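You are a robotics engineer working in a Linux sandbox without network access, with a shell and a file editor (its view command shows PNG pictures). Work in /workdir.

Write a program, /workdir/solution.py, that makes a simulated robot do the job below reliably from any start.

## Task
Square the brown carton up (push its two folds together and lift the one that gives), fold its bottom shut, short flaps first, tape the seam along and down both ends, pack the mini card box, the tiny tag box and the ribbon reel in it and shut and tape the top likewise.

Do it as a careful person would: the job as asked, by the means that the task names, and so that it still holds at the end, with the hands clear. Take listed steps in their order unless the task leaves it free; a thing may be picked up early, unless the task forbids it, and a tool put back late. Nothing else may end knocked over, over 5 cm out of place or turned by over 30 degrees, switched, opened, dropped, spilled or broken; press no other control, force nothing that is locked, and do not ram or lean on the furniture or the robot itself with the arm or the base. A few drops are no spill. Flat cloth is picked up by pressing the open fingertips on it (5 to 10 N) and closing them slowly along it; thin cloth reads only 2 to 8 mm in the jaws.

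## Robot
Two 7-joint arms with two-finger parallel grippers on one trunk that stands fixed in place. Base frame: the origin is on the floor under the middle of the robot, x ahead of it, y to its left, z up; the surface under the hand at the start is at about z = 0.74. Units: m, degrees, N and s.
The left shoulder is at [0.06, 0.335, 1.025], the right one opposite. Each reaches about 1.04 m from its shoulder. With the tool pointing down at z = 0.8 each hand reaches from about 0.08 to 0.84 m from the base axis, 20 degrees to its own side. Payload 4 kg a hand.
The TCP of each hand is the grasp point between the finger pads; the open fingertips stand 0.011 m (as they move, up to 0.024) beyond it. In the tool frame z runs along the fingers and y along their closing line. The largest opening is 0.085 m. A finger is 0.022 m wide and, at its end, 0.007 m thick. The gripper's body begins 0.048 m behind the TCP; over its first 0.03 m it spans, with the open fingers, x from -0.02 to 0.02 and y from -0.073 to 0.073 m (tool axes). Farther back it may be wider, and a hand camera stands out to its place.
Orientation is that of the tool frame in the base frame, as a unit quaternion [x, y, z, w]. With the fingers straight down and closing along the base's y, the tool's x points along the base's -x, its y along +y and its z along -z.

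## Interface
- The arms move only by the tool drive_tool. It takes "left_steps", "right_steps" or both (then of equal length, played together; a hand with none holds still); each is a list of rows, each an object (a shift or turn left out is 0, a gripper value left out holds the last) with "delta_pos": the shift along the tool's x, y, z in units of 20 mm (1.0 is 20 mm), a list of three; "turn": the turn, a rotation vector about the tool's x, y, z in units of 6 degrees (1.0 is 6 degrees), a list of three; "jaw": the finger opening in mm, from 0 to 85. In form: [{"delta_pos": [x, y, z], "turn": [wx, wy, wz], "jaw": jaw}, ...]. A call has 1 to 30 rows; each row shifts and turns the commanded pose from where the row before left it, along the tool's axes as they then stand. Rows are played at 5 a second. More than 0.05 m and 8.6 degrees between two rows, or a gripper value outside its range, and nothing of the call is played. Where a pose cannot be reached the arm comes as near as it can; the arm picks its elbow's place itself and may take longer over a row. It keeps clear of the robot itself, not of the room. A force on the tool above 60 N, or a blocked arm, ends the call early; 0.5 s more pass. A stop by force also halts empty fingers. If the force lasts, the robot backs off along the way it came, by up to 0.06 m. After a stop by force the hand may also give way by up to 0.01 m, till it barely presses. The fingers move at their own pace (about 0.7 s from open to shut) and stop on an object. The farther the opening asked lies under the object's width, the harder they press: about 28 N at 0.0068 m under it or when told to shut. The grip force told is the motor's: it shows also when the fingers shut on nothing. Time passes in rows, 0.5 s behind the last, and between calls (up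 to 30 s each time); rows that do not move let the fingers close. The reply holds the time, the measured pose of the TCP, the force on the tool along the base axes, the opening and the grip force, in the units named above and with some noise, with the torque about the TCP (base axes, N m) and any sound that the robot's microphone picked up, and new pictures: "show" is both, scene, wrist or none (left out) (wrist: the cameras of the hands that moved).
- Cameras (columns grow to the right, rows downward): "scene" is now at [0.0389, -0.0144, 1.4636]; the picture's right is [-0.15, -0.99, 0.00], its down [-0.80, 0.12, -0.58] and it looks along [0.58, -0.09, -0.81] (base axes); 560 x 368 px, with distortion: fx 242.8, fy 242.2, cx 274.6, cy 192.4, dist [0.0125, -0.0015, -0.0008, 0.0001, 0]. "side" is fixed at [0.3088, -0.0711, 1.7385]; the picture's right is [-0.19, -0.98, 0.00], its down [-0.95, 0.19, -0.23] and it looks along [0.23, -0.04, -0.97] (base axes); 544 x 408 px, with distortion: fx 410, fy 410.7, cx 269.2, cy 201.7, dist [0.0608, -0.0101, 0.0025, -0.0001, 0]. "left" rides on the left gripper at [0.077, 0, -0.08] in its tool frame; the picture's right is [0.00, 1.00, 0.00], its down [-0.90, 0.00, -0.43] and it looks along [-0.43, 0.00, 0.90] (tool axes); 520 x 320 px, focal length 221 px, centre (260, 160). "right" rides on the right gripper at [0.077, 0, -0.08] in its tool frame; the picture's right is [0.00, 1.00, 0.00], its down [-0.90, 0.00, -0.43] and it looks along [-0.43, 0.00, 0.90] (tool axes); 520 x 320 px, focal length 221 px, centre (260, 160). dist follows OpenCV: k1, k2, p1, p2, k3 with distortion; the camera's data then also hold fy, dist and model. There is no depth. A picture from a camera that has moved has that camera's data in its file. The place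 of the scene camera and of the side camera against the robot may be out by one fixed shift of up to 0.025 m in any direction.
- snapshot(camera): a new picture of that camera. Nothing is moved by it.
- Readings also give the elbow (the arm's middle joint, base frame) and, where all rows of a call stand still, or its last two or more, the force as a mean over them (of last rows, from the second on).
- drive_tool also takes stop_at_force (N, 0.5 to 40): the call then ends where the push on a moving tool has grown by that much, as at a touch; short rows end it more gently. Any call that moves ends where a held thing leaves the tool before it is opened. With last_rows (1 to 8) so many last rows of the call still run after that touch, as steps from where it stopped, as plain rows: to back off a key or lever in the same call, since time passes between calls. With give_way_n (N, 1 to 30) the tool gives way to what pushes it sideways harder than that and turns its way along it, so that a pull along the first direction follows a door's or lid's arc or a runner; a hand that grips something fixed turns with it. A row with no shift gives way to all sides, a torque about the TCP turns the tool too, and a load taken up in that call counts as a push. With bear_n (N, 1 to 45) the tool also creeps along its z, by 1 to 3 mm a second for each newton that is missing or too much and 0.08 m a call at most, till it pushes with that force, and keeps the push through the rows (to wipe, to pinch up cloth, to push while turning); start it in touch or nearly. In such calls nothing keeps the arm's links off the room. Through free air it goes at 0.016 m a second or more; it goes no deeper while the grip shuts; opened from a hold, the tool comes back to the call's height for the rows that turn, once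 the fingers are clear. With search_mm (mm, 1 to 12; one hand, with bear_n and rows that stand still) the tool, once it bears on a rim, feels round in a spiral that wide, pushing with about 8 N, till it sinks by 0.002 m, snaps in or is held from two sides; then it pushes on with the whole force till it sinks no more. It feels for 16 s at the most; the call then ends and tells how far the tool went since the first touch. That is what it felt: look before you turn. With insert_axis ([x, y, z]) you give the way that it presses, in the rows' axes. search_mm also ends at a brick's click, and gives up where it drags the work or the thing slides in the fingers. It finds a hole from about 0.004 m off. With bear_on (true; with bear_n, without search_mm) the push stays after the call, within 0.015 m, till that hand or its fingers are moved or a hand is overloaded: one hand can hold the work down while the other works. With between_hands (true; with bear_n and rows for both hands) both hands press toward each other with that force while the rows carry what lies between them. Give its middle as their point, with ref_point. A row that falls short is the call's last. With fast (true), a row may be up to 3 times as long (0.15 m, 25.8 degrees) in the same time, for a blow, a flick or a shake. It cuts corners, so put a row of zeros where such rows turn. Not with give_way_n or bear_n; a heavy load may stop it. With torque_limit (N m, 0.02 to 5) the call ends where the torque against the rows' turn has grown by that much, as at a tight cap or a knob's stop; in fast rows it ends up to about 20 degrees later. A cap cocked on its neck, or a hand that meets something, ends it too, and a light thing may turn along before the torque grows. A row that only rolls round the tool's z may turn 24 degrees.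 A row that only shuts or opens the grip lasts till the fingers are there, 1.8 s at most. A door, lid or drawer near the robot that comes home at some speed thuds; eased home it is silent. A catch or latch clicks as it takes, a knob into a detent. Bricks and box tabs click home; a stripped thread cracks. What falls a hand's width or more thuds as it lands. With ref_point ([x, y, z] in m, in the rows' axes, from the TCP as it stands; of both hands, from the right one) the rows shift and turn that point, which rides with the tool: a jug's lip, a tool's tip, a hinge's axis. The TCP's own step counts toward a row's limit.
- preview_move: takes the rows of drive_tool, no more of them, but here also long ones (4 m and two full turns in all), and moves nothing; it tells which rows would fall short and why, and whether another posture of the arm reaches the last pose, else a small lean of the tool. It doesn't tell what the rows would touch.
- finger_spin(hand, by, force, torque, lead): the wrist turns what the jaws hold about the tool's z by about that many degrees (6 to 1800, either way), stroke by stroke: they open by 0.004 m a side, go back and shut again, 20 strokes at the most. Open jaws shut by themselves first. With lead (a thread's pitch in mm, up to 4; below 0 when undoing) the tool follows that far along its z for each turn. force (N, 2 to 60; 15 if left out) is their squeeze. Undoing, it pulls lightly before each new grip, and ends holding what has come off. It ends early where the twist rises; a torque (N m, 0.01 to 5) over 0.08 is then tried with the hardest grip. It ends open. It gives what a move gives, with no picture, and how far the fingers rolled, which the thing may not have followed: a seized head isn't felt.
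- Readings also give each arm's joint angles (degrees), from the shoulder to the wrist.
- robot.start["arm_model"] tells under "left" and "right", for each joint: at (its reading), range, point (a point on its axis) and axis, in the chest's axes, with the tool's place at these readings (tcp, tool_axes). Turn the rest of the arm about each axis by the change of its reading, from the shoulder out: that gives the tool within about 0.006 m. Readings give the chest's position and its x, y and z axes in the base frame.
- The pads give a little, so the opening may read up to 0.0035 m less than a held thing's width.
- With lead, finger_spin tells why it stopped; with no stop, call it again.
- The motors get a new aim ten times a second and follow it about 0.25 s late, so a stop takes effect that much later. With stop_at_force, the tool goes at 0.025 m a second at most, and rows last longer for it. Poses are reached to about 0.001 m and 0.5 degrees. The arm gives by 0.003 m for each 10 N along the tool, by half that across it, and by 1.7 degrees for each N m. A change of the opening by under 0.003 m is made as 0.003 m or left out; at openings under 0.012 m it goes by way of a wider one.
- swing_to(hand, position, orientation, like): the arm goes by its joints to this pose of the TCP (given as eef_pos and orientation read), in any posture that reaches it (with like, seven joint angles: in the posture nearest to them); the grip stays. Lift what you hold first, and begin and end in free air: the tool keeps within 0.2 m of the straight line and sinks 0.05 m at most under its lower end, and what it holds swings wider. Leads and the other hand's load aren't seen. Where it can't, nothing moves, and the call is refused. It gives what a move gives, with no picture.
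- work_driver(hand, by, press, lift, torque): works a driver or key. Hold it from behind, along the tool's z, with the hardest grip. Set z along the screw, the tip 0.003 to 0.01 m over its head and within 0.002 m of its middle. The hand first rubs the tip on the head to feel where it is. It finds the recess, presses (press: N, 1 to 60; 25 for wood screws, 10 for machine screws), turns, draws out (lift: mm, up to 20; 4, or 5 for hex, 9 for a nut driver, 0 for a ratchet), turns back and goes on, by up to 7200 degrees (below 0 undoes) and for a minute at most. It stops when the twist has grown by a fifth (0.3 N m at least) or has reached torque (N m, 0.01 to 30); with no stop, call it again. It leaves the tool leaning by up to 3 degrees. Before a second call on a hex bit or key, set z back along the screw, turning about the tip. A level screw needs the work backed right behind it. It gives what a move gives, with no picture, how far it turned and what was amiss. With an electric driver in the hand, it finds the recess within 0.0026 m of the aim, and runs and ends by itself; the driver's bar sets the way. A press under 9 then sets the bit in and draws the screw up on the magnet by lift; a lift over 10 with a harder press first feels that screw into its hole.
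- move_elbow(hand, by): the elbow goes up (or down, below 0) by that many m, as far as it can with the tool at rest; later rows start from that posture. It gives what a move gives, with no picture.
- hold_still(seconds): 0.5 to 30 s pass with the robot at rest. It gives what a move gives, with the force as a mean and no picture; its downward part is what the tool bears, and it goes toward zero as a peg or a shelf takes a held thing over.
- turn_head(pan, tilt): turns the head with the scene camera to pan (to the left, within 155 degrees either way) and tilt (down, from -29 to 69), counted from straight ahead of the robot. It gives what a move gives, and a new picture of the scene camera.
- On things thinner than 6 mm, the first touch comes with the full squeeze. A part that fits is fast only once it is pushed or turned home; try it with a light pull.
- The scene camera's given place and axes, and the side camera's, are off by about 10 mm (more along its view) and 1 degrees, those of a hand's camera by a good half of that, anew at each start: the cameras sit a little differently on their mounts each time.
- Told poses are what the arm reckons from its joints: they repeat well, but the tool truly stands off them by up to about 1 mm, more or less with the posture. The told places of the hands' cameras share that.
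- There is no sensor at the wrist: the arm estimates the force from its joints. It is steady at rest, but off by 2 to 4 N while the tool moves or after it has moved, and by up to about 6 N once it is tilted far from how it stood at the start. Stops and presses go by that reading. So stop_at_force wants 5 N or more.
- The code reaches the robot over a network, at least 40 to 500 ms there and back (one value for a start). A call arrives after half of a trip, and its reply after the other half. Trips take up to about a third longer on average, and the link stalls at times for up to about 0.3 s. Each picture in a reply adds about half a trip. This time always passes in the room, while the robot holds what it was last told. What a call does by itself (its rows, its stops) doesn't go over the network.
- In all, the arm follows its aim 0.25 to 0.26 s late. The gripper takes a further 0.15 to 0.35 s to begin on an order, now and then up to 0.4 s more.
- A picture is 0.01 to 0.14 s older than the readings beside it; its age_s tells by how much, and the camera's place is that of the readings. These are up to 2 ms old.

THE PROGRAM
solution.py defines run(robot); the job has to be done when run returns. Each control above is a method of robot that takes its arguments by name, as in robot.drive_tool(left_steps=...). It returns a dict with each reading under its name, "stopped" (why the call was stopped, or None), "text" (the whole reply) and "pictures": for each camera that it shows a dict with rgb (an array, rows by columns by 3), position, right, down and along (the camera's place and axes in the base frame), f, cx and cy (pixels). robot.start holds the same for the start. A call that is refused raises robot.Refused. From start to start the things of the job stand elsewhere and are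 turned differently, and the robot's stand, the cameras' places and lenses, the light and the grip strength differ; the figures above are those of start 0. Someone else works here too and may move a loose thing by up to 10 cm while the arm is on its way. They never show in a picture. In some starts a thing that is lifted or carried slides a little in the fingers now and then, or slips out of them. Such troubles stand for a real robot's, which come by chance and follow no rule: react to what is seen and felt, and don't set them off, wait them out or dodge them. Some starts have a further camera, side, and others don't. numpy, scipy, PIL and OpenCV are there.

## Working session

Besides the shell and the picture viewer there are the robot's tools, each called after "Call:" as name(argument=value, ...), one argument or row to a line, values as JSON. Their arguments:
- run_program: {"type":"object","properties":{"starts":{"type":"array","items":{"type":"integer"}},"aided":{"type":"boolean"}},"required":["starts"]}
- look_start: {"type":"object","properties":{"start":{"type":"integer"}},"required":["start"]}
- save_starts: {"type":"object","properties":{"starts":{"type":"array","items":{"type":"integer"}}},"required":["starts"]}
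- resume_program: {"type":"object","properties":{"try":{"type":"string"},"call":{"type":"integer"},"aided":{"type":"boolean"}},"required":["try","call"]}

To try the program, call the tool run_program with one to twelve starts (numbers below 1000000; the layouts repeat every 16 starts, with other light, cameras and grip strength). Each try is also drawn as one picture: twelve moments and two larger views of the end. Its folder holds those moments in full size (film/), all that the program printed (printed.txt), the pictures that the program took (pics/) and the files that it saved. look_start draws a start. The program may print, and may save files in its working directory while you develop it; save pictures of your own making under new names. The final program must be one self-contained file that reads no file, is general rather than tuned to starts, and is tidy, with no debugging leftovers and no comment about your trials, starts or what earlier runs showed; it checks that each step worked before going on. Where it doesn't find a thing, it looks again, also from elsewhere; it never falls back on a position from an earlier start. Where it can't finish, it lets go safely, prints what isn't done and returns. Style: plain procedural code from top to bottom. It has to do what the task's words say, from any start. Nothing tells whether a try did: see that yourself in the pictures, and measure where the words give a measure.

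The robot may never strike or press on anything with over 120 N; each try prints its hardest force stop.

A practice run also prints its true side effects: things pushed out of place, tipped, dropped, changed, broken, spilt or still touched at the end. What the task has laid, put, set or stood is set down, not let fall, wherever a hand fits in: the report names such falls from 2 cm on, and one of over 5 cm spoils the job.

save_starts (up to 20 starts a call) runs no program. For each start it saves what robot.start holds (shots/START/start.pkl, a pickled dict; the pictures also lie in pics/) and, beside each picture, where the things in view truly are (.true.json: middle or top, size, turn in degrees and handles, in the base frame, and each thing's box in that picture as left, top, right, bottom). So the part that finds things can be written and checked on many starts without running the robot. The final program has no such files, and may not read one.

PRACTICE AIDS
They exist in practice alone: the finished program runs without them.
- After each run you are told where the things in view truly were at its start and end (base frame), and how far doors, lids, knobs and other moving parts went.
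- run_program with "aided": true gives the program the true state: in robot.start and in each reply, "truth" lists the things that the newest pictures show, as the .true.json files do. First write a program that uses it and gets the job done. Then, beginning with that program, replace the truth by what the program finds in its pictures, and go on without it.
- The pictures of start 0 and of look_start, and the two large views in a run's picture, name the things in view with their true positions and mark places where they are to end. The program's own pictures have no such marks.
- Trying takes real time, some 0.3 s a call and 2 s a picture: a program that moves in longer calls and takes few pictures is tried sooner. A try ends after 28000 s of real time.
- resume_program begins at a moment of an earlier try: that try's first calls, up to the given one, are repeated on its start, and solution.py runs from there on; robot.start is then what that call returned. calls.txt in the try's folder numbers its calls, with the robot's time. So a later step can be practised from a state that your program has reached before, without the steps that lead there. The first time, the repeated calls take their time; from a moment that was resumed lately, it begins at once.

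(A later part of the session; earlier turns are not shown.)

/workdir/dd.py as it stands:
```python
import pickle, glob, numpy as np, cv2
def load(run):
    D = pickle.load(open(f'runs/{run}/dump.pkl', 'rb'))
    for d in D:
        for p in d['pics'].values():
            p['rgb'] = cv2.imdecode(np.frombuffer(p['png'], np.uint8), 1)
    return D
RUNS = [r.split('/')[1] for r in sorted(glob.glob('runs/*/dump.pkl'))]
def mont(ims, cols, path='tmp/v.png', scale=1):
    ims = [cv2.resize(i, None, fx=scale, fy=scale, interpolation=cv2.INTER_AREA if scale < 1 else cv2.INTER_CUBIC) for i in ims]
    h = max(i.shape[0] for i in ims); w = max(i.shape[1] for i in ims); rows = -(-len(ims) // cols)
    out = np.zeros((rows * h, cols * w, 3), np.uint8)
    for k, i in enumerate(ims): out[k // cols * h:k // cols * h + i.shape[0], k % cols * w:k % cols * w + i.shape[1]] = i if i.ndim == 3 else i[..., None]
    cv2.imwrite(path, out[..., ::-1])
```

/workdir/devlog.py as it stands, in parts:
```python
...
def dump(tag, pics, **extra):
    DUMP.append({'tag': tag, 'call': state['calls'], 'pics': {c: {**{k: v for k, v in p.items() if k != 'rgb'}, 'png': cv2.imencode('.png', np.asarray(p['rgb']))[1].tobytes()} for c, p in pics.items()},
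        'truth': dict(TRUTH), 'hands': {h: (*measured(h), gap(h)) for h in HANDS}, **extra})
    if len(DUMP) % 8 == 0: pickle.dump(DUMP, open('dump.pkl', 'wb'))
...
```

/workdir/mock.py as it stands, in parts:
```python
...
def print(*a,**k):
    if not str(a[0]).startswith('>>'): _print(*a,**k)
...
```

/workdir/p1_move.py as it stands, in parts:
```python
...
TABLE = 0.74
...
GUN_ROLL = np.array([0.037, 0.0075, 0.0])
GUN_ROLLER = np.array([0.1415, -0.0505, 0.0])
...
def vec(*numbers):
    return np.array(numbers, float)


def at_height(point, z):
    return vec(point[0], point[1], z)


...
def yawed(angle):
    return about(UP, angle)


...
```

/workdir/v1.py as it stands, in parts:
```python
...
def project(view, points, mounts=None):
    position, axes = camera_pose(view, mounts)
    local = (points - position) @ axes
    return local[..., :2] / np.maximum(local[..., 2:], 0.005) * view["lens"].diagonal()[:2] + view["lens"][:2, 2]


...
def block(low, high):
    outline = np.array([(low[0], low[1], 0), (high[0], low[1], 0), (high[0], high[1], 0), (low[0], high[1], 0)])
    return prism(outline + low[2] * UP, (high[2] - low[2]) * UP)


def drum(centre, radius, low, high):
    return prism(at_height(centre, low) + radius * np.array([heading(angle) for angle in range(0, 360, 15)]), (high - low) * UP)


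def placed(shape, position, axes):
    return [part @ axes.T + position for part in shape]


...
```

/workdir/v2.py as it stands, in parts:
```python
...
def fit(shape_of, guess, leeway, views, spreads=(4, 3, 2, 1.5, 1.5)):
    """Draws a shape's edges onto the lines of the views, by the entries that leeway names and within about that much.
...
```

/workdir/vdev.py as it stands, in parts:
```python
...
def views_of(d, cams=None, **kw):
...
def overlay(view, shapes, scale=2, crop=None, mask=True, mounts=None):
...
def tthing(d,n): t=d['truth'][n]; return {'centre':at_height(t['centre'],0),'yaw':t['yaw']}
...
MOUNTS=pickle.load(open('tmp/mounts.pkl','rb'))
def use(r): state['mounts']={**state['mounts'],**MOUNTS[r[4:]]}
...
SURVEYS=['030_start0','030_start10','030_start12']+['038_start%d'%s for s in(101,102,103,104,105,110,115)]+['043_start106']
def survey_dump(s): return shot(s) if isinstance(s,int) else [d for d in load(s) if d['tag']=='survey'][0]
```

```bash
cd /workdir && python3 - <<'E'
import json
t=json.load(open('shots/0/pics/000_scene.true.json'))
for x in t['things']: print({k:(v if not isinstance(v,list) else v) for k,v in x.items()})
E
ls runs | tail -30; cat probe.py | head -60
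```

```text
{'name': 'brown carton', 'centre': [0.481, -0.077, 0.742], 'size': [0.19, 0.091, 0.004], 'yaw': -83.0, 'tilt': 0, 'foot_top_z': [0.74, 0.743]}
{'name': 'mini card box', 'centre': [0.633, 0.079, 0.756], 'size': [0.09, 0.055, 0.032], 'yaw': 9.0, 'tilt': 0, 'foot_top_z': [0.74, 0.772], 'box': [214, 173, 234, 200]}
{'name': 'brown carton inside', 'top': [0.442, -0.082, 0.811], 'size': [0.178, 0.123], 'yaw': -83.0}
{'name': 'tiny tag box', 'centre': [0.503, 0.1, 0.754], 'size': [0.075, 0.05, 0.028], 'yaw': 144.0, 'tilt': 0, 'foot_top_z': [0.74, 0.768], 'box': [205, 204, 231, 230]}
{'name': 'ribbon reel', 'centre': [0.764, 0.078, 0.753], 'size': [0.052, 0.052, 0.026], 'yaw': -167.0, 'tilt': 0, 'foot_top_z': [0.74, 0.766], 'box': [217, 154, 231, 168]}
{'name': 'brown carton back top flap', 'centre': [0.576, -0.202, 0.75], 'handles': [[0.602, -0.199, 0.75]], 'moves': 'turns', 'axis': [-0.12, 0.99, 0.0], 'pivot': [0.542, -0.206, 0.75], 'now': 0.0, 'shut_open': [90.0, 0.0], 'box': [275, 178, 329, 202]}
{'name': 'brown carton back wall', 'centre': [0.497, -0.211, 0.75], 'moves': 'turns', 'axis': [-0.99, -0.12, 0.0], 'pivot': [0.508, -0.306, 0.748], 'now': 178.0, 'shut_open': [90.0, 0.0], 'box': [280, 192, 341, 225]}
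{'name': 'brown carton back bottom flap', 'centre': [0.417, -0.221, 0.75], 'handles': [[0.395, -0.254, 0.75]], 'moves': 'turns', 'axis': [0.12, -0.99, 0.0], 'pivot': [0.451, -0.217, 0.75], 'now': 0.0, 'shut_open': [90.0, 0.0], 'box': [288, 212, 348, 244]}
{'name': 'red tape gun', 'centre': [0.538, -0.52, 0.769], 'size': [0.307, 0.125, 0.058], 'yaw': 5.0, 'tilt': 0, 'foot_top_z': [0.74, 0.798], 'handles': [[0.447, -0.545, 0.769]], 'box': [367, 148, 425, 221]}
{'name': 'brown carton front top flap', 'centre': [0.56, -0.068, 0.742], 'handles': [[0.586, -0.065, 0.742]], 'moves': 'turns', 'axis': [0.12, -0.99, 0.0], 'pivot': [0.526, -0.072, 0.742], 'now': 0.0, 'shut_open': [90.0, 0.0], 'box': [241, 189, 280, 204]}
{'name': 'brown carton left top flap', 'centre': [0.553, -0.041, 0.748], 'handles': [[0.579, -0.038, 0.748]], 'moves': 'turns', 'axis': [-0.12, 0.99, -0.03], 'pivot': [0.519, -0.045, 0.748], 'now': 0.0, 'shut_open': [90.0, 0.0], 'box': [239, 189, 279, 213]}
{'name': 'brown carton left wall', 'centre': [0.478, -0.05, 0.748], 'moves': 'turns', 'axis': [-0.99, -0.12, 0.0], 'pivot': [0.486, -0.117, 0.749], 'now': 2.0, 'shut_open': [90.0, 0.0], 'box': [241, 204, 286, 235]}
{'name': 'brown carton front bottom flap', 'centre': [0.401, -0.087, 0.742], 'handles': [[0.372, -0.059, 0.742]], 'moves': 'turns', 'axis': [-0.12, 0.99, 0.0], 'pivot': [0.436, -0.083, 0.742], 'now': 0.0, 'shut_open': [90.0, 0.0], 'box': [252, 226, 309, 255]}
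{'name': 'carton leaflet', 'centre': [0.878, -0.221, 0.873], 'size': [0.42, 0.193, 0.265], 'yaw': -81.0, 'tilt': 0, 'foot_top_z': [0.74, 1.005], 'box': [234, 63, 345, 163]}
{'name': 'brown carton left bottom flap', 'centre': [0.402, -0.059, 0.748], 'handles': [[0.379, -0.083, 0.749]], 'moves': 'turns', 'axis': [0.12, -0.99, 0.03], 'pivot': [0.436, -0.055, 0.748], 'now': 0.0, 'shut_open': [90.0, 0.0], 'box': [247, 224, 292, 254]}
036_start0
037_start101
037_start102
037_start103
037_start104
037_start105
037_start110
037_start113
037_start115
038_start101
038_start102
038_start103
038_start104
038_start105
038_start110
038_start115
039_start101
040_start101
040_start103
040_start106
041_start106
042_start103
042_start106
043_start101
043_start103
043_start106
044_start101
045_start101
046_start101
047_start101

def _run(robot):
    state.update(robot=robot, readings=dict(robot.start), calls=0); load_arms(robot.start)
    state["aim"] = {hand: measured(hand) for hand in HANDS}
    dump('start', robot.start['pictures'])
    survey()
    for n in ITEMS: find_item(n)
    set_jaws('left', 0); wait(.5); park('left')
    take_gun()
    print('>> GRIP', reading('left', 'gripper_force'), reading('right', 'gripper_force'), gap('right'))
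    put_gun_back(); dump('end', shoot('scene', 'right'))
```

```bash
cd /workdir && export OMP_NUM_THREADS=1 OPENBLAS_NUM_THREADS=1 && cat > tmp/a.py <<'E'
exec(open('vdev.py').read())
ims=[survey_dump(s)['pics']['scene']['rgb'] for s in SURVEYS[:9]]
mont(ims,3,scale=1)
E
python3 tmp/a.py
```

```text
(no output)
```

View /workdir/tmp/v.png

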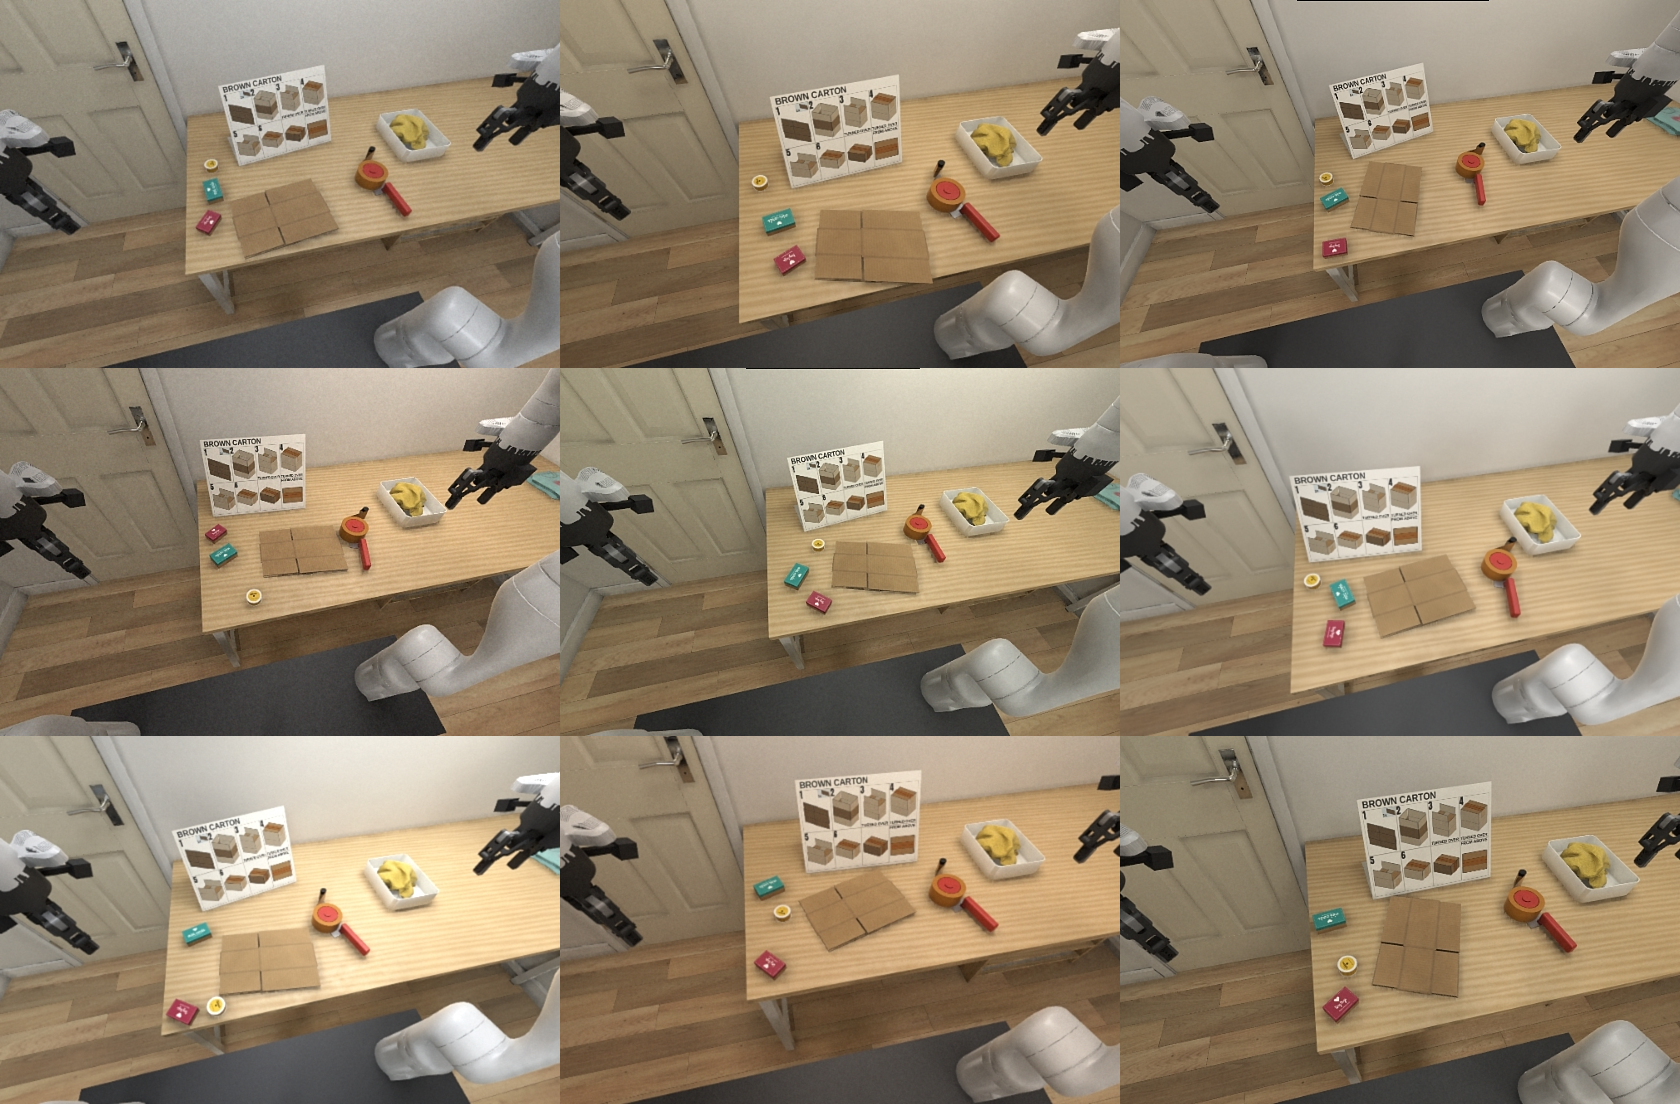

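```bash
cd /workdir && export OMP_NUM_THREADS=1 OPENBLAS_NUM_THREADS=1 && cat > tmp/a.py <<'E'
exec(open('vdev.py').read())
def gun_shape(g):
    return placed([drum(GUN_ROLL,.055,-.024,.024),drum(GUN_ROLL,.034,.024,.029),block((-.1535,-.033,-.011),(-.026,-.001,.011)),drum(GUN_ROLLER,.012,-.025,.025)],at_height(g['centre'],TABLE+.029),yawed(g['yaw']))
ims=[]
for r in ('038_start101','038_start110'):
    use(r); D=load(r); d=[d for d in D if d['tag']=='gun'][0]; v=views_of(d,('right',))[0]
    ims+=[cv2.resize(v['rgb'],None,fx=3,fy=3,interpolation=cv2.INTER_CUBIC)[:700,450:1150],overlay(v,[gun_shape(tthing(d,'red tape gun'))],3)[:700,450:1150]]
mont(ims,2)
E
python3 tmp/a.py
```

```text
(no output)
```

View /workdir/tmp/v.png

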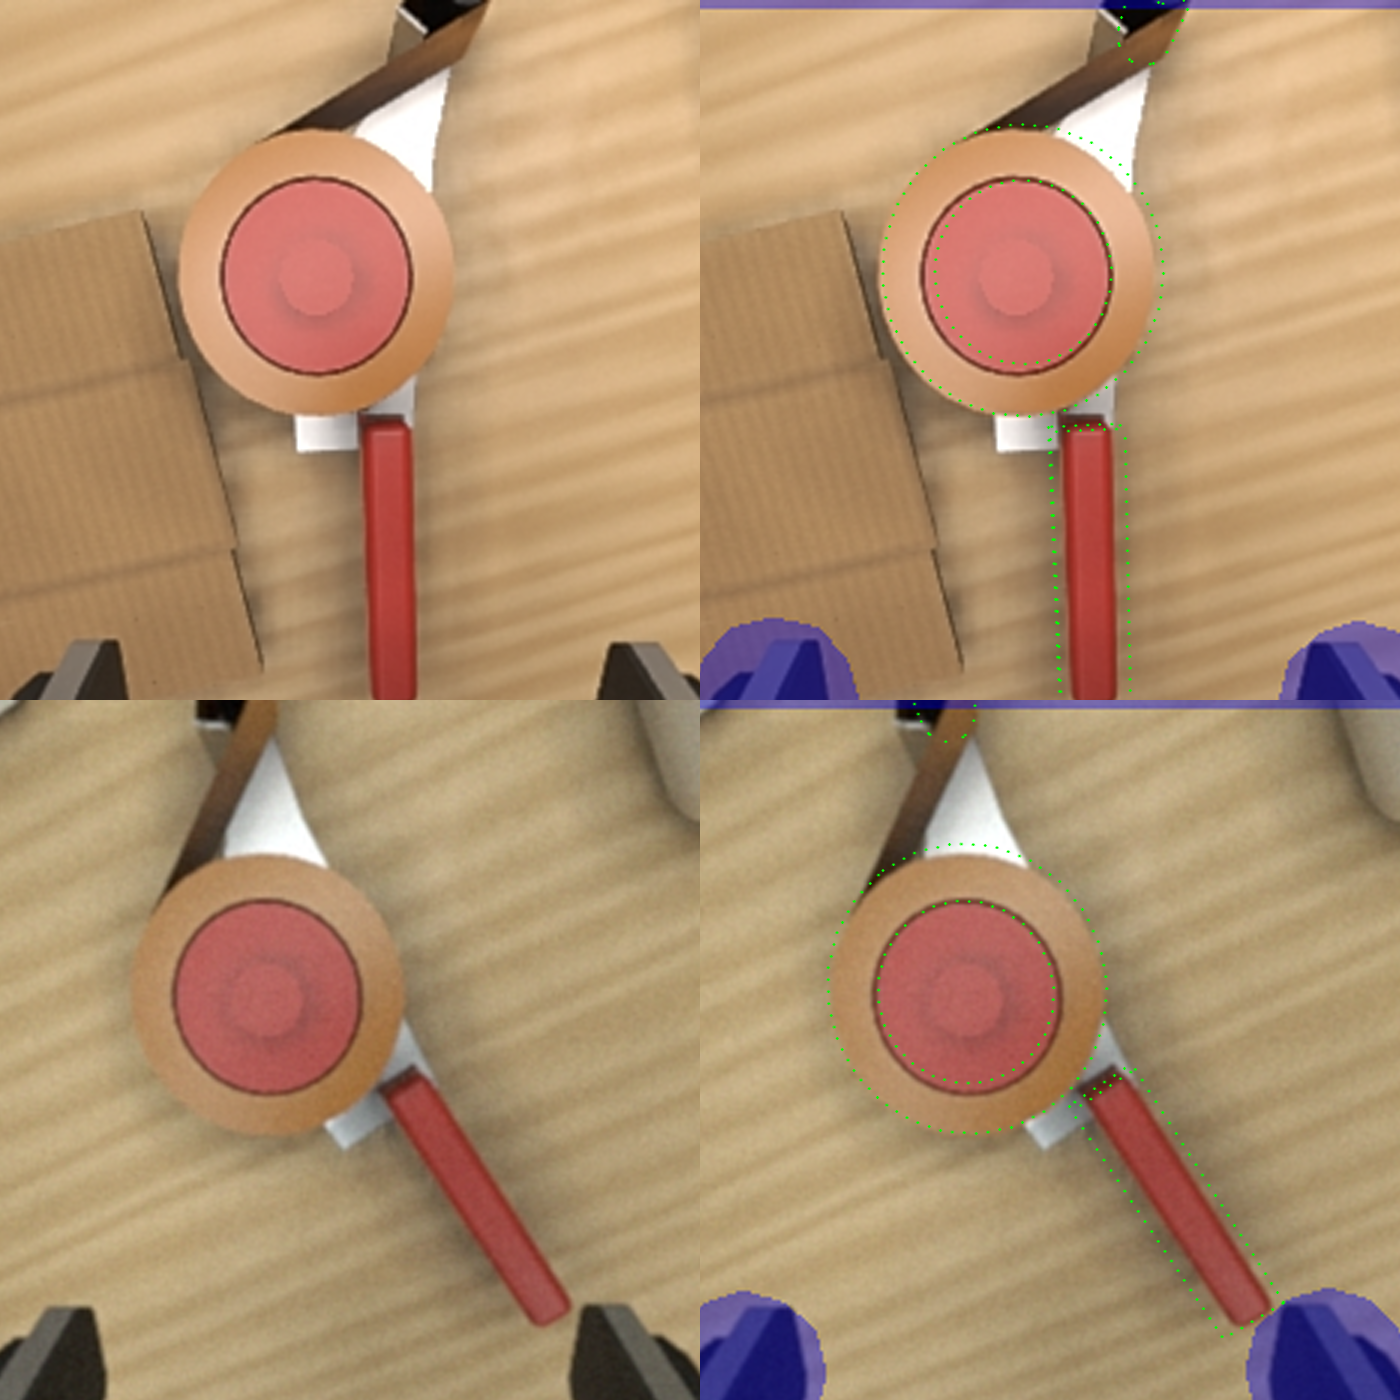

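```bash
cd /workdir && export OMP_NUM_THREADS=1 OPENBLAS_NUM_THREADS=1 && cat > tmp/a.py <<'E'
exec(open('vdev.py').read())
def gun_local(): return [drum(GUN_ROLL,.0535,-.024,.024),drum(GUN_ROLL,.037,.024,.0245),block((-.1535,-.028,-.016),(-.026,-.006,.016)),drum(GUN_ROLLER,.012,-.025,.025)]
ims=[]
for r in RUNS: 
    n=[(i,d['call']) for i,d in enumerate(pickle.load(open(f'runs/{r}/dump.pkl','rb'))) if d['tag']=='held']
    if n: print(r,n)
for r,k in (('043_start101',0),('043_start101',1),('043_start103',0)):
    use(r); D=load(r); d=[d for d in D if d['tag']=='held'][k]; v=views_of(d,('right',))[0]
    p,R,_=d['hands']['right']; h=d['true']; G=R@h['tool'].T; c=p-G@(h['tcp']+GUN_ROLLER)
    ims+=[cv2.resize(v['rgb'],None,fx=2,fy=2,interpolation=cv2.INTER_CUBIC)[:,200:840],overlay(v,[placed(gun_local(),c,G)],2)[:,200:840]]
mont([ims[i] for i in(0,2,4,1,3,5)],3,scale=.9)
E
python3 tmp/a.py
```

```text
033_start0 [(4, 141), (7, 150), (9, 160), (10, 163)]
034_start0 [(1, 157), (3, 168), (4, 171)]
035_start0 [(1, 157), (2, 159), (3, 161), (4, 163), (5, 165), (6, 167), (7, 169), (8, 171), (9, 173), (10, 175), (11, 177), (12, 179), (13, 184), (14, 185), (15, 187), (16, 190), (17, 192), (18, 194), (19, 195), (20, 197), (21, 199), (22, 201), (23, 203), (24, 205), (25, 207), (26, 209), (27, 211), (28, 213)]
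036_start0 [(1, 157), (3, 173)]
038_start101 [(13, 57), (14, 60), (15, 63)]
038_start102 [(13, 51), (14, 54), (15, 57)]
038_start103 [(13, 55)]
038_start104 [(13, 52), (14, 55)]
038_start110 [(13, 54)]
038_start115 [(13, 55)]
039_start101 [(0, 61), (1, 63), (2, 83), (3, 85), (4, 105), (5, 118), (6, 120), (7, 122), (8, 124), (9, 144), (10, 146), (11, 166), (12, 178), (13, 180), (14, 182), (15, 184), (16, 205), (17, 207), (18, 227)]
040_start101 [(15, 144), (18, 155)]
040_start103 [(14, 127), (17, 138)]
040_start106 [(15, 142), (18, 153), (20, 171)]
042_start103 [(0, 10), (1, 13), (2, 19), (3, 22), (4, 28)]
042_start106 [(0, 10), (1, 13), (2, 19), (3, 22), (4, 28)]
043_start101 [(20, 190), (22, 206)]
043_start106 [(20, 182), (22, 197)]
045_start101 [(13, 409), (15, 421)]
046_start101 [(19, 508)]
047_start101 [(15, 460), (17, 481)]Traceback (most recent call last):
  File "/workdir/tmp/a.py", line 8, in <module>
    use(r); D=load(r); d=[d for d in D if d['tag']=='held'][k]; v=views_of(d,('right',))[0]
                         ~~~~~~~~~~~~~~~~~~~~~~~~~~~~~~~~~~^^^
IndexError: list index out of range
```

View /workdir/tmp/v.png

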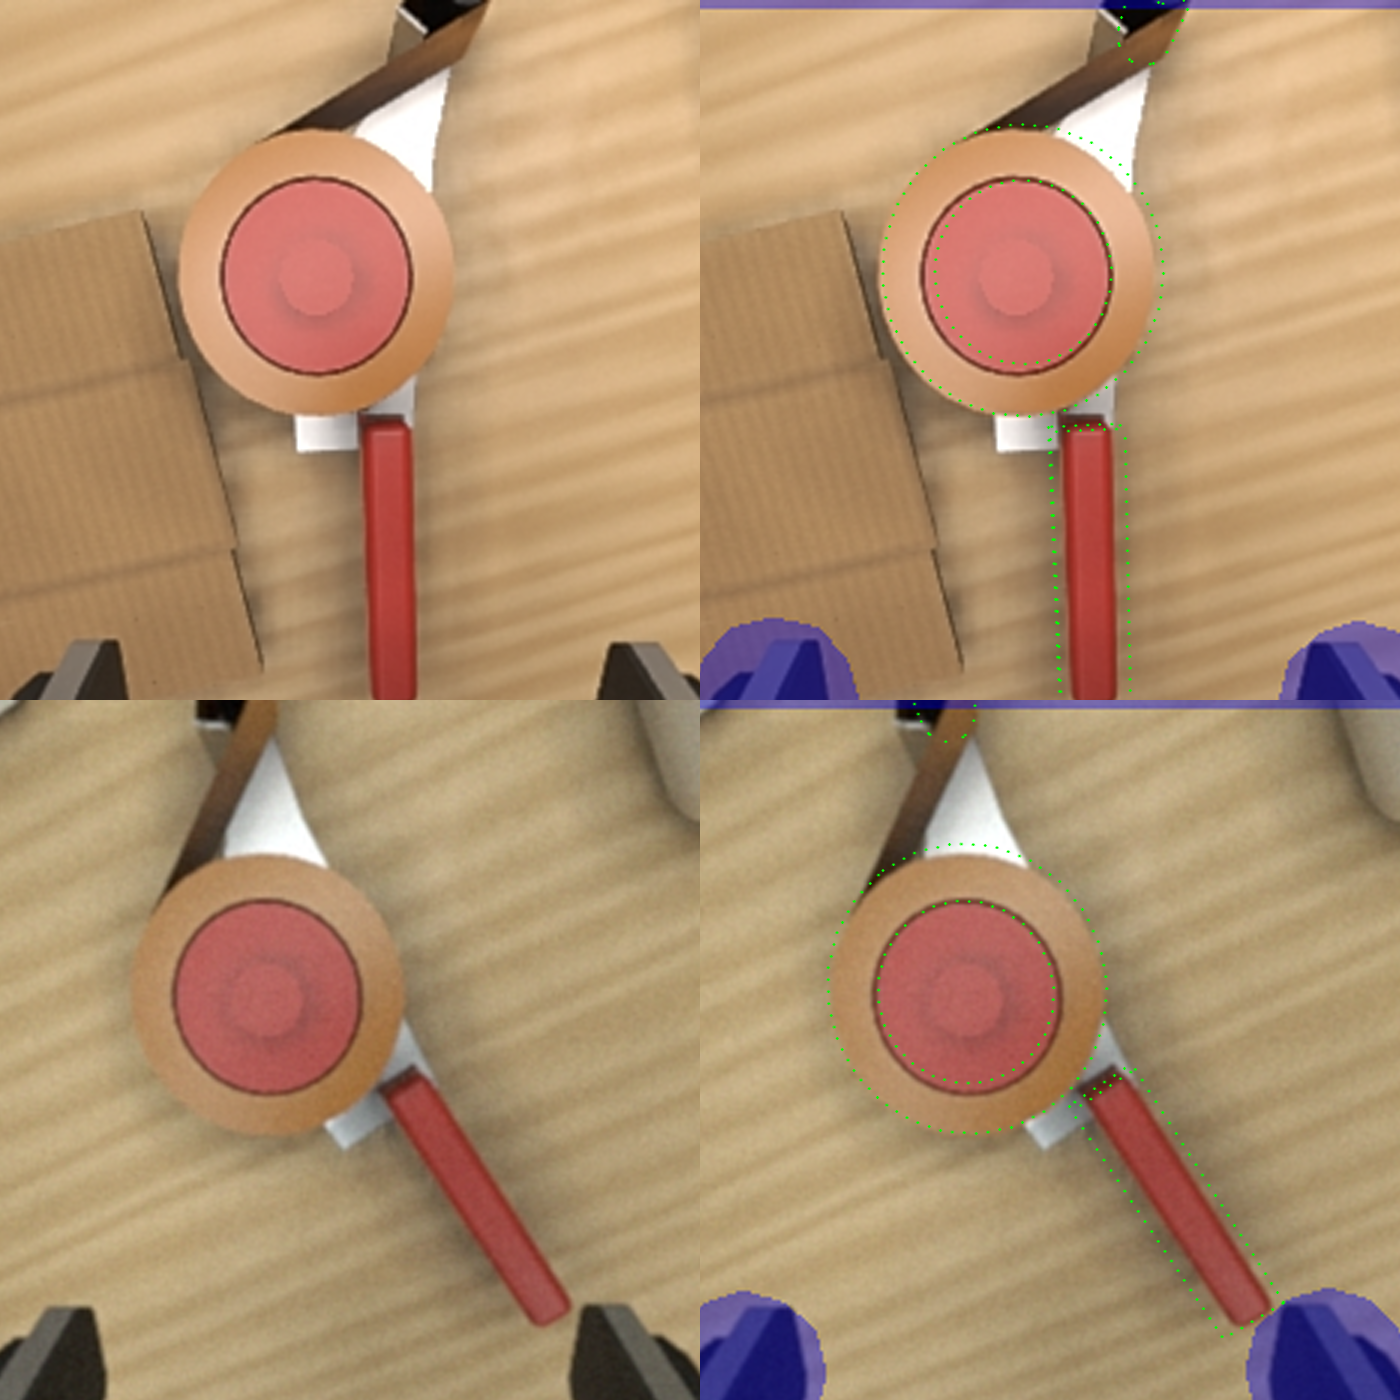

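```bash
cd /workdir && export OMP_NUM_THREADS=1 OPENBLAS_NUM_THREADS=1 && sed -i "s/('043_start103',0)/('043_start106',1)/; /^for r in RUNS/,/if n: print/d" tmp/a.py && python3 tmp/a.py && echo ok
```

```text
ok
```

View /workdir/tmp/v.png

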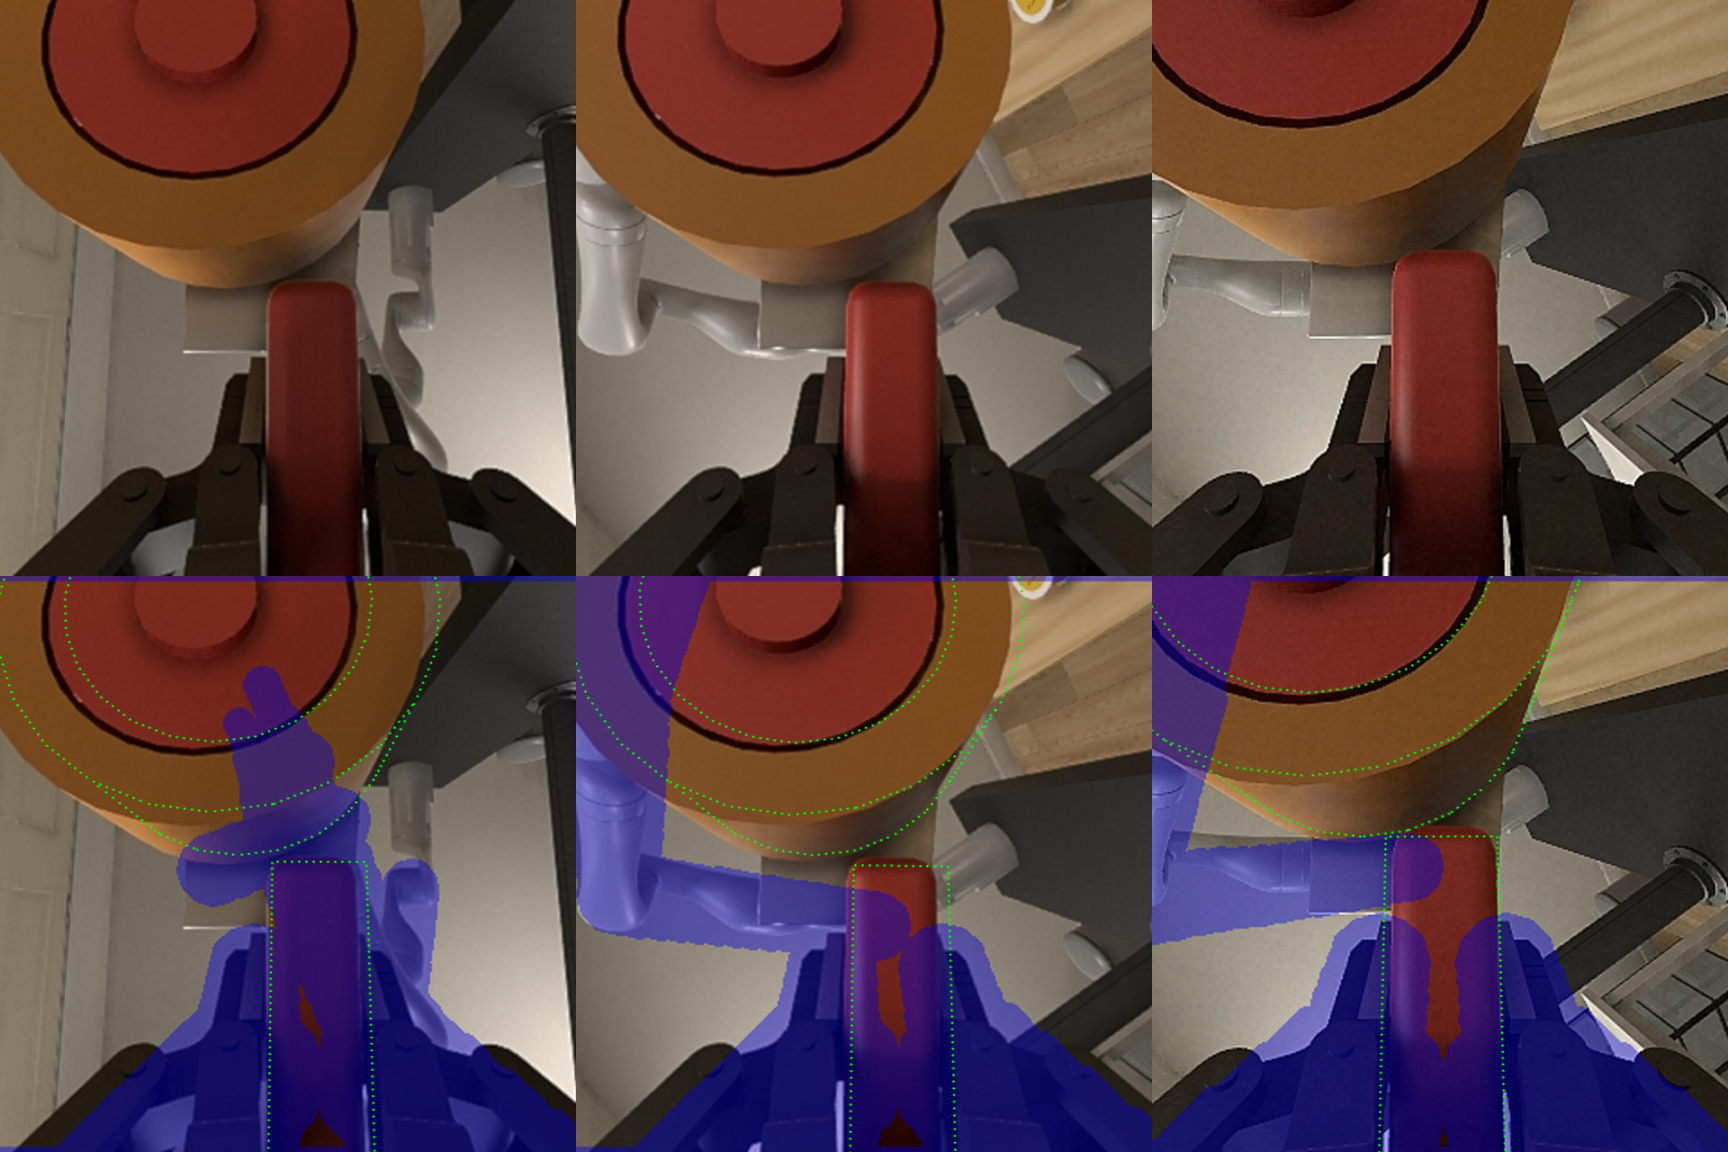

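```bash
cd /workdir && export OMP_NUM_THREADS=1 OPENBLAS_NUM_THREADS=1 && cat > t6.py <<'E'
exec(open('vdev.py').read())
N='cu cv r top low ring knob ktop h0 h1 hw hz pu pv pz'.split()
GEO=vec(.036,.009,.0535,.025,-.024,.0372,.014,.029,-.1535,-.026,.0105,.016,-.038,.012,-.026)
def gl(g):
    cu,cv,r,top,low,ring,knob,ktop,h0,h1,hw,hz,pu,pv,pz=g; c=vec(cu,cv,0)
    return [drum(c,r,low,top),drum(c,ring,top,top+.0004),drum(c,knob,top,ktop),block((h0,-.017-hw,-hz),(h1,-.017+hw,hz)),block((pu,-.027,pz-.002),(0,pv,pz))]
def sh(t): return placed(gl(t['geo']),t['c']+t['G']@t['d'],t['G']@Rotation.from_rotvec(t['w']).as_matrix())
V=[]
for r in RUNS:
    if r[4:] not in MOUNTS or r[:3] not in('038','040','043','045','047'): continue
    use(r)
    for d in load(r):
        if d['tag']=='gun' and r[:3]=='038':
            t=tthing(d,'red tape gun'); V.append((r,views_of(d,('right',)),at_height(t['centre'],TABLE+.029),yawed(t['yaw']),(.0007,.0007,.0003),(0,0,.007)))
        if d['tag']=='held' and r[:3]!='038':
            p,R,_=d['hands']['right']; h=d['true']; G=R@h['tool'].T; V.append((r,views_of(d,('right',),masked=False),p-G@(h['tcp']+GUN_ROLLER),G,.001,.008))
for it in range(4):
    out=[]
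    for r,v,c,G,ld,lw in V:
        use(r); t=fit(sh,{'geo':GEO,'c':c,'G':G,'d':np.zeros(3),'w':np.zeros(3)},{'geo':.0012,'d':ld,'w':lw},v,(6,4,3,2,1.5))
        out.append(np.r_[t['geo'],t['d'],t['w']])
    out=np.array(out); GEO=GEO+1.5*(out[:,:len(N)].mean(0)-GEO)
    print(' '.join('%s=%.1f(%.1f)'%(n,g*1000,s*1000) for n,g,s in zip(N,GEO,out.std(0)))); print((out[:,len(N):].mean(0)*1000).round(1),(out[:,len(N):].std(0)*1000).round(1))
ims=[]
for k in (0,2,-1,-5):
    r,v,c,G,_,_=V[k]; use(r); ims.append(overlay(v[0],[sh({'geo':GEO,'c':c,'G':G,'d':out[k,-6:-3],'w':out[k,-3:]})],2)[:560,200:840])
mont(ims,2)
E
python3 t6.py
```

```text
cu=35.0(0.3) cv=9.5(0.5) r=54.2(0.3) top=24.7(0.6) low=-24.1(0.2) ring=36.8(0.5) knob=13.4(0.5) ktop=29.0(0.6) h0=-152.9(0.6) h1=-24.0(1.0) hw=10.2(0.5) hz=15.6(1.0) pu=-39.3(0.6) pv=11.8(0.5) pz=-26.0(0.2)
[-0.   0.7 -0.1 -0.8 -2.2  5.3] [ 0.5  1.1  0.2 15.7  7.   7.6]
cu=35.2(0.3) cv=9.4(0.5) r=53.8(0.3) top=24.7(0.4) low=-24.1(0.2) ring=37.1(0.6) knob=13.6(0.5) ktop=28.9(0.5) h0=-152.5(0.5) h1=-23.7(0.7) hw=10.1(0.3) hz=15.1(0.6) pu=-39.5(0.5) pv=11.6(0.4) pz=-26.0(0.2)
[ 0.1  0.7 -0.1 -1.4 -2.3  4. ] [ 0.5  1.2  0.3 13.   5.5  6.7]
cu=35.2(0.3) cv=9.4(0.4) r=54.0(0.3) top=24.8(0.6) low=-24.1(0.2) ring=37.0(0.5) knob=13.5(0.5) ktop=28.8(0.5) h0=-152.3(0.3) h1=-23.5(0.7) hw=10.3(0.3) hz=14.4(0.7) pu=-39.5(0.5) pv=11.4(0.4) pz=-26.1(0.1)
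[ 0.   0.7 -0.2 -1.  -3.2  4.3] [ 0.5  1.2  0.2 13.1  4.9  7. ]
cu=35.3(0.3) cv=9.5(0.4) r=53.9(0.3) top=24.8(0.4) low=-24.1(0.2) ring=37.0(0.6) knob=13.6(0.5) ktop=28.6(0.4) h0=-152.1(0.3) h1=-23.5(0.7) hw=10.3(0.3) hz=13.9(0.6) pu=-39.5(0.4) pv=11.2(0.4) pz=-26.2(0.1)
[-0.   0.7 -0.2 -1.5 -3.   3.5] [ 0.5  1.1  0.2 13.7  4.8  6. ]
```

View /workdir/tmp/v.png

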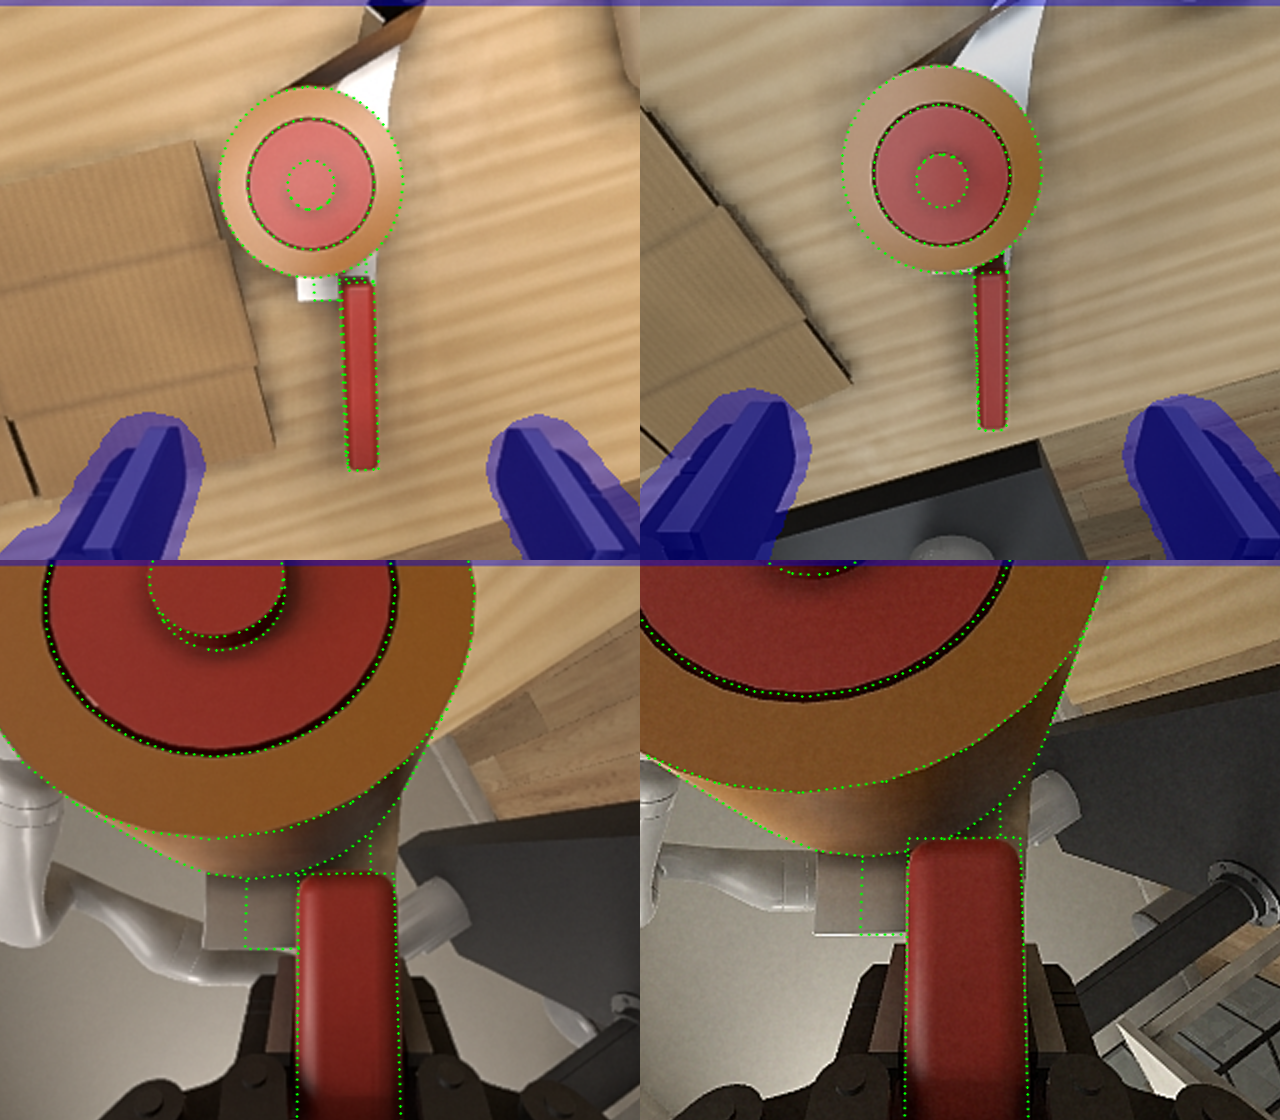

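```bash
cd /workdir && export OMP_NUM_THREADS=1 OPENBLAS_NUM_THREADS=1 && sed -i 's/^GEO=.*/GEO=vec(.0353,.0097,.054,.0248,-.024,.037,.0136,.0288,-.152,-.0235,.0103,.014,-.0395,.026,-.026)/; s/range(4):/range(3):/' t6.py && python3 t6.py | tail -2; python3 - <<'E'
import pickle,glob,numpy as np
np.set_printoptions(precision=4,suppress=True)
for r in '036_start0 038_start101 038_start104 038_start110 040_start103 042_start106 043_start101 043_start106 045_start101 047_start101'.split():
    for d in pickle.load(open(f'runs/{r}/dump.pkl','rb')):
        if d['tag']=='held': h=d['true']; print(r,(h['tcp']+(.1415,-.0505,0)),h['rot'].round(1),round(d['hands']['right'][2],1))
E
```

```text
cu=35.4(0.3) cv=9.6(0.4) r=53.9(0.3) top=24.8(0.4) low=-24.2(0.2) ring=36.9(0.6) knob=13.7(0.4) ktop=28.7(0.5) h0=-152.1(0.3) h1=-23.1(0.7) hw=10.5(0.3) hz=12.7(0.4) pu=-39.2(0.3) pv=23.8(0.2) pz=-26.6(0.2)
[-0.1  0.6 -0.1 -1.8 -2.5  3.4] [ 0.4  1.1  0.3 12.6  6.8  6.1]
036_start0 [-0.0452 -0.0166  0.001 ] [0.5 9.6 0.1] 22.0
036_start0 [-0.0444 -0.0171  0.0009] [-0.   8.8 -0.4] 22.0
038_start101 [-0.0531 -0.0164 -0.0041] [ 0.4 36.8 -0.8] 22.0
038_start101 [-0.054  -0.016  -0.0043] [-0.3 36.9 -0.4] 22.0
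038_start101 [-0.0544 -0.0164 -0.004 ] [ 0.4 37.  -0.5] 22.0
038_start104 [-0.0454 -0.0173  0.0004] [ 0.2 10.8 -0.1] 22.1
038_start104 [-0.0448 -0.0172  0.0013] [0.5 9.8 0.1] 22.1
038_start110 [-0.039  -0.0171  0.0048] [-0.3  2.   0.1] 22.0
040_start103 [-0.0523 -0.0178 -0.0014] [ 0.3 -0.4  0.1] 21.6
040_start103 [-0.0522 -0.0169 -0.0019] [ 0.  -0.1 -0.1] 21.6
042_start106 [-0.0531 -0.0182 -0.0019] [-0.1 -0.2 -0.2] 22.0
042_start106 [-0.0672 -0.0177  0.0113] [ 0.2 39.7 -0.1] 22.3
042_start106 [-0.0599 -0.0179 -0.0017] [-0. -0.  0.] 22.0
042_start106 [-0.0673 -0.0177 -0.0017] [ 0.2 41.8  0.4] 22.0
042_start106 [-0.0564 -0.0178 -0.0022] [ 0.1 -0.1  0. ] 21.7
043_start101 [-0.0621 -0.0165 -0.0051] [-1.1 35.4  0.4] 22.0
043_start101 [-0.0612 -0.0165 -0.0051] [ 0.6 34.4 -0.2] 22.0
043_start106 [-0.0627 -0.0174 -0.0038] [ 0.1 35.4  0.6] 22.0
043_start106 [-0.0622 -0.0171 -0.0037] [-0.8 34.6  0.4] 22.0
045_start101 [-0.0606 -0.0166 -0.0056] [-0.  33.4  0.4] 22.0
045_start101 [-0.06   -0.0159 -0.0061] [ 0.1 33.1 -0.1] 22.0
047_start101 [-0.0622 -0.0169 -0.005 ] [-0.2 35.3  0. ] 22.0
047_start101 [-0.0609 -0.0162 -0.0047] [-1.2 34.7  0.2] 22.0
```

```bash
cd /workdir && export OMP_NUM_THREADS=1 OPENBLAS_NUM_THREADS=1 && cat > tmp/a.py <<'E'
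exec(open('vdev.py').read())
ims=[]
for r in ('043_start101','038_start104','038_start110'):
    use(r)
    for d in load(r):
        if d['tag']!='item': continue
        n=d['name']; v=views_of(d,('left',))[0]; t=tthing(d,n); c=project(v,at_height(t['centre'],TABLE+.015)).astype(int)
        im=np.pad(v['rgb'],((100,100),(100,100),(0,0)))[c[1]+20:c[1]+180,c[0]+20:c[0]+180]; ims.append(im)
print(len(ims)); mont(ims,4,scale=2.4)
E
python3 tmp/a.py
```

```text
12
```

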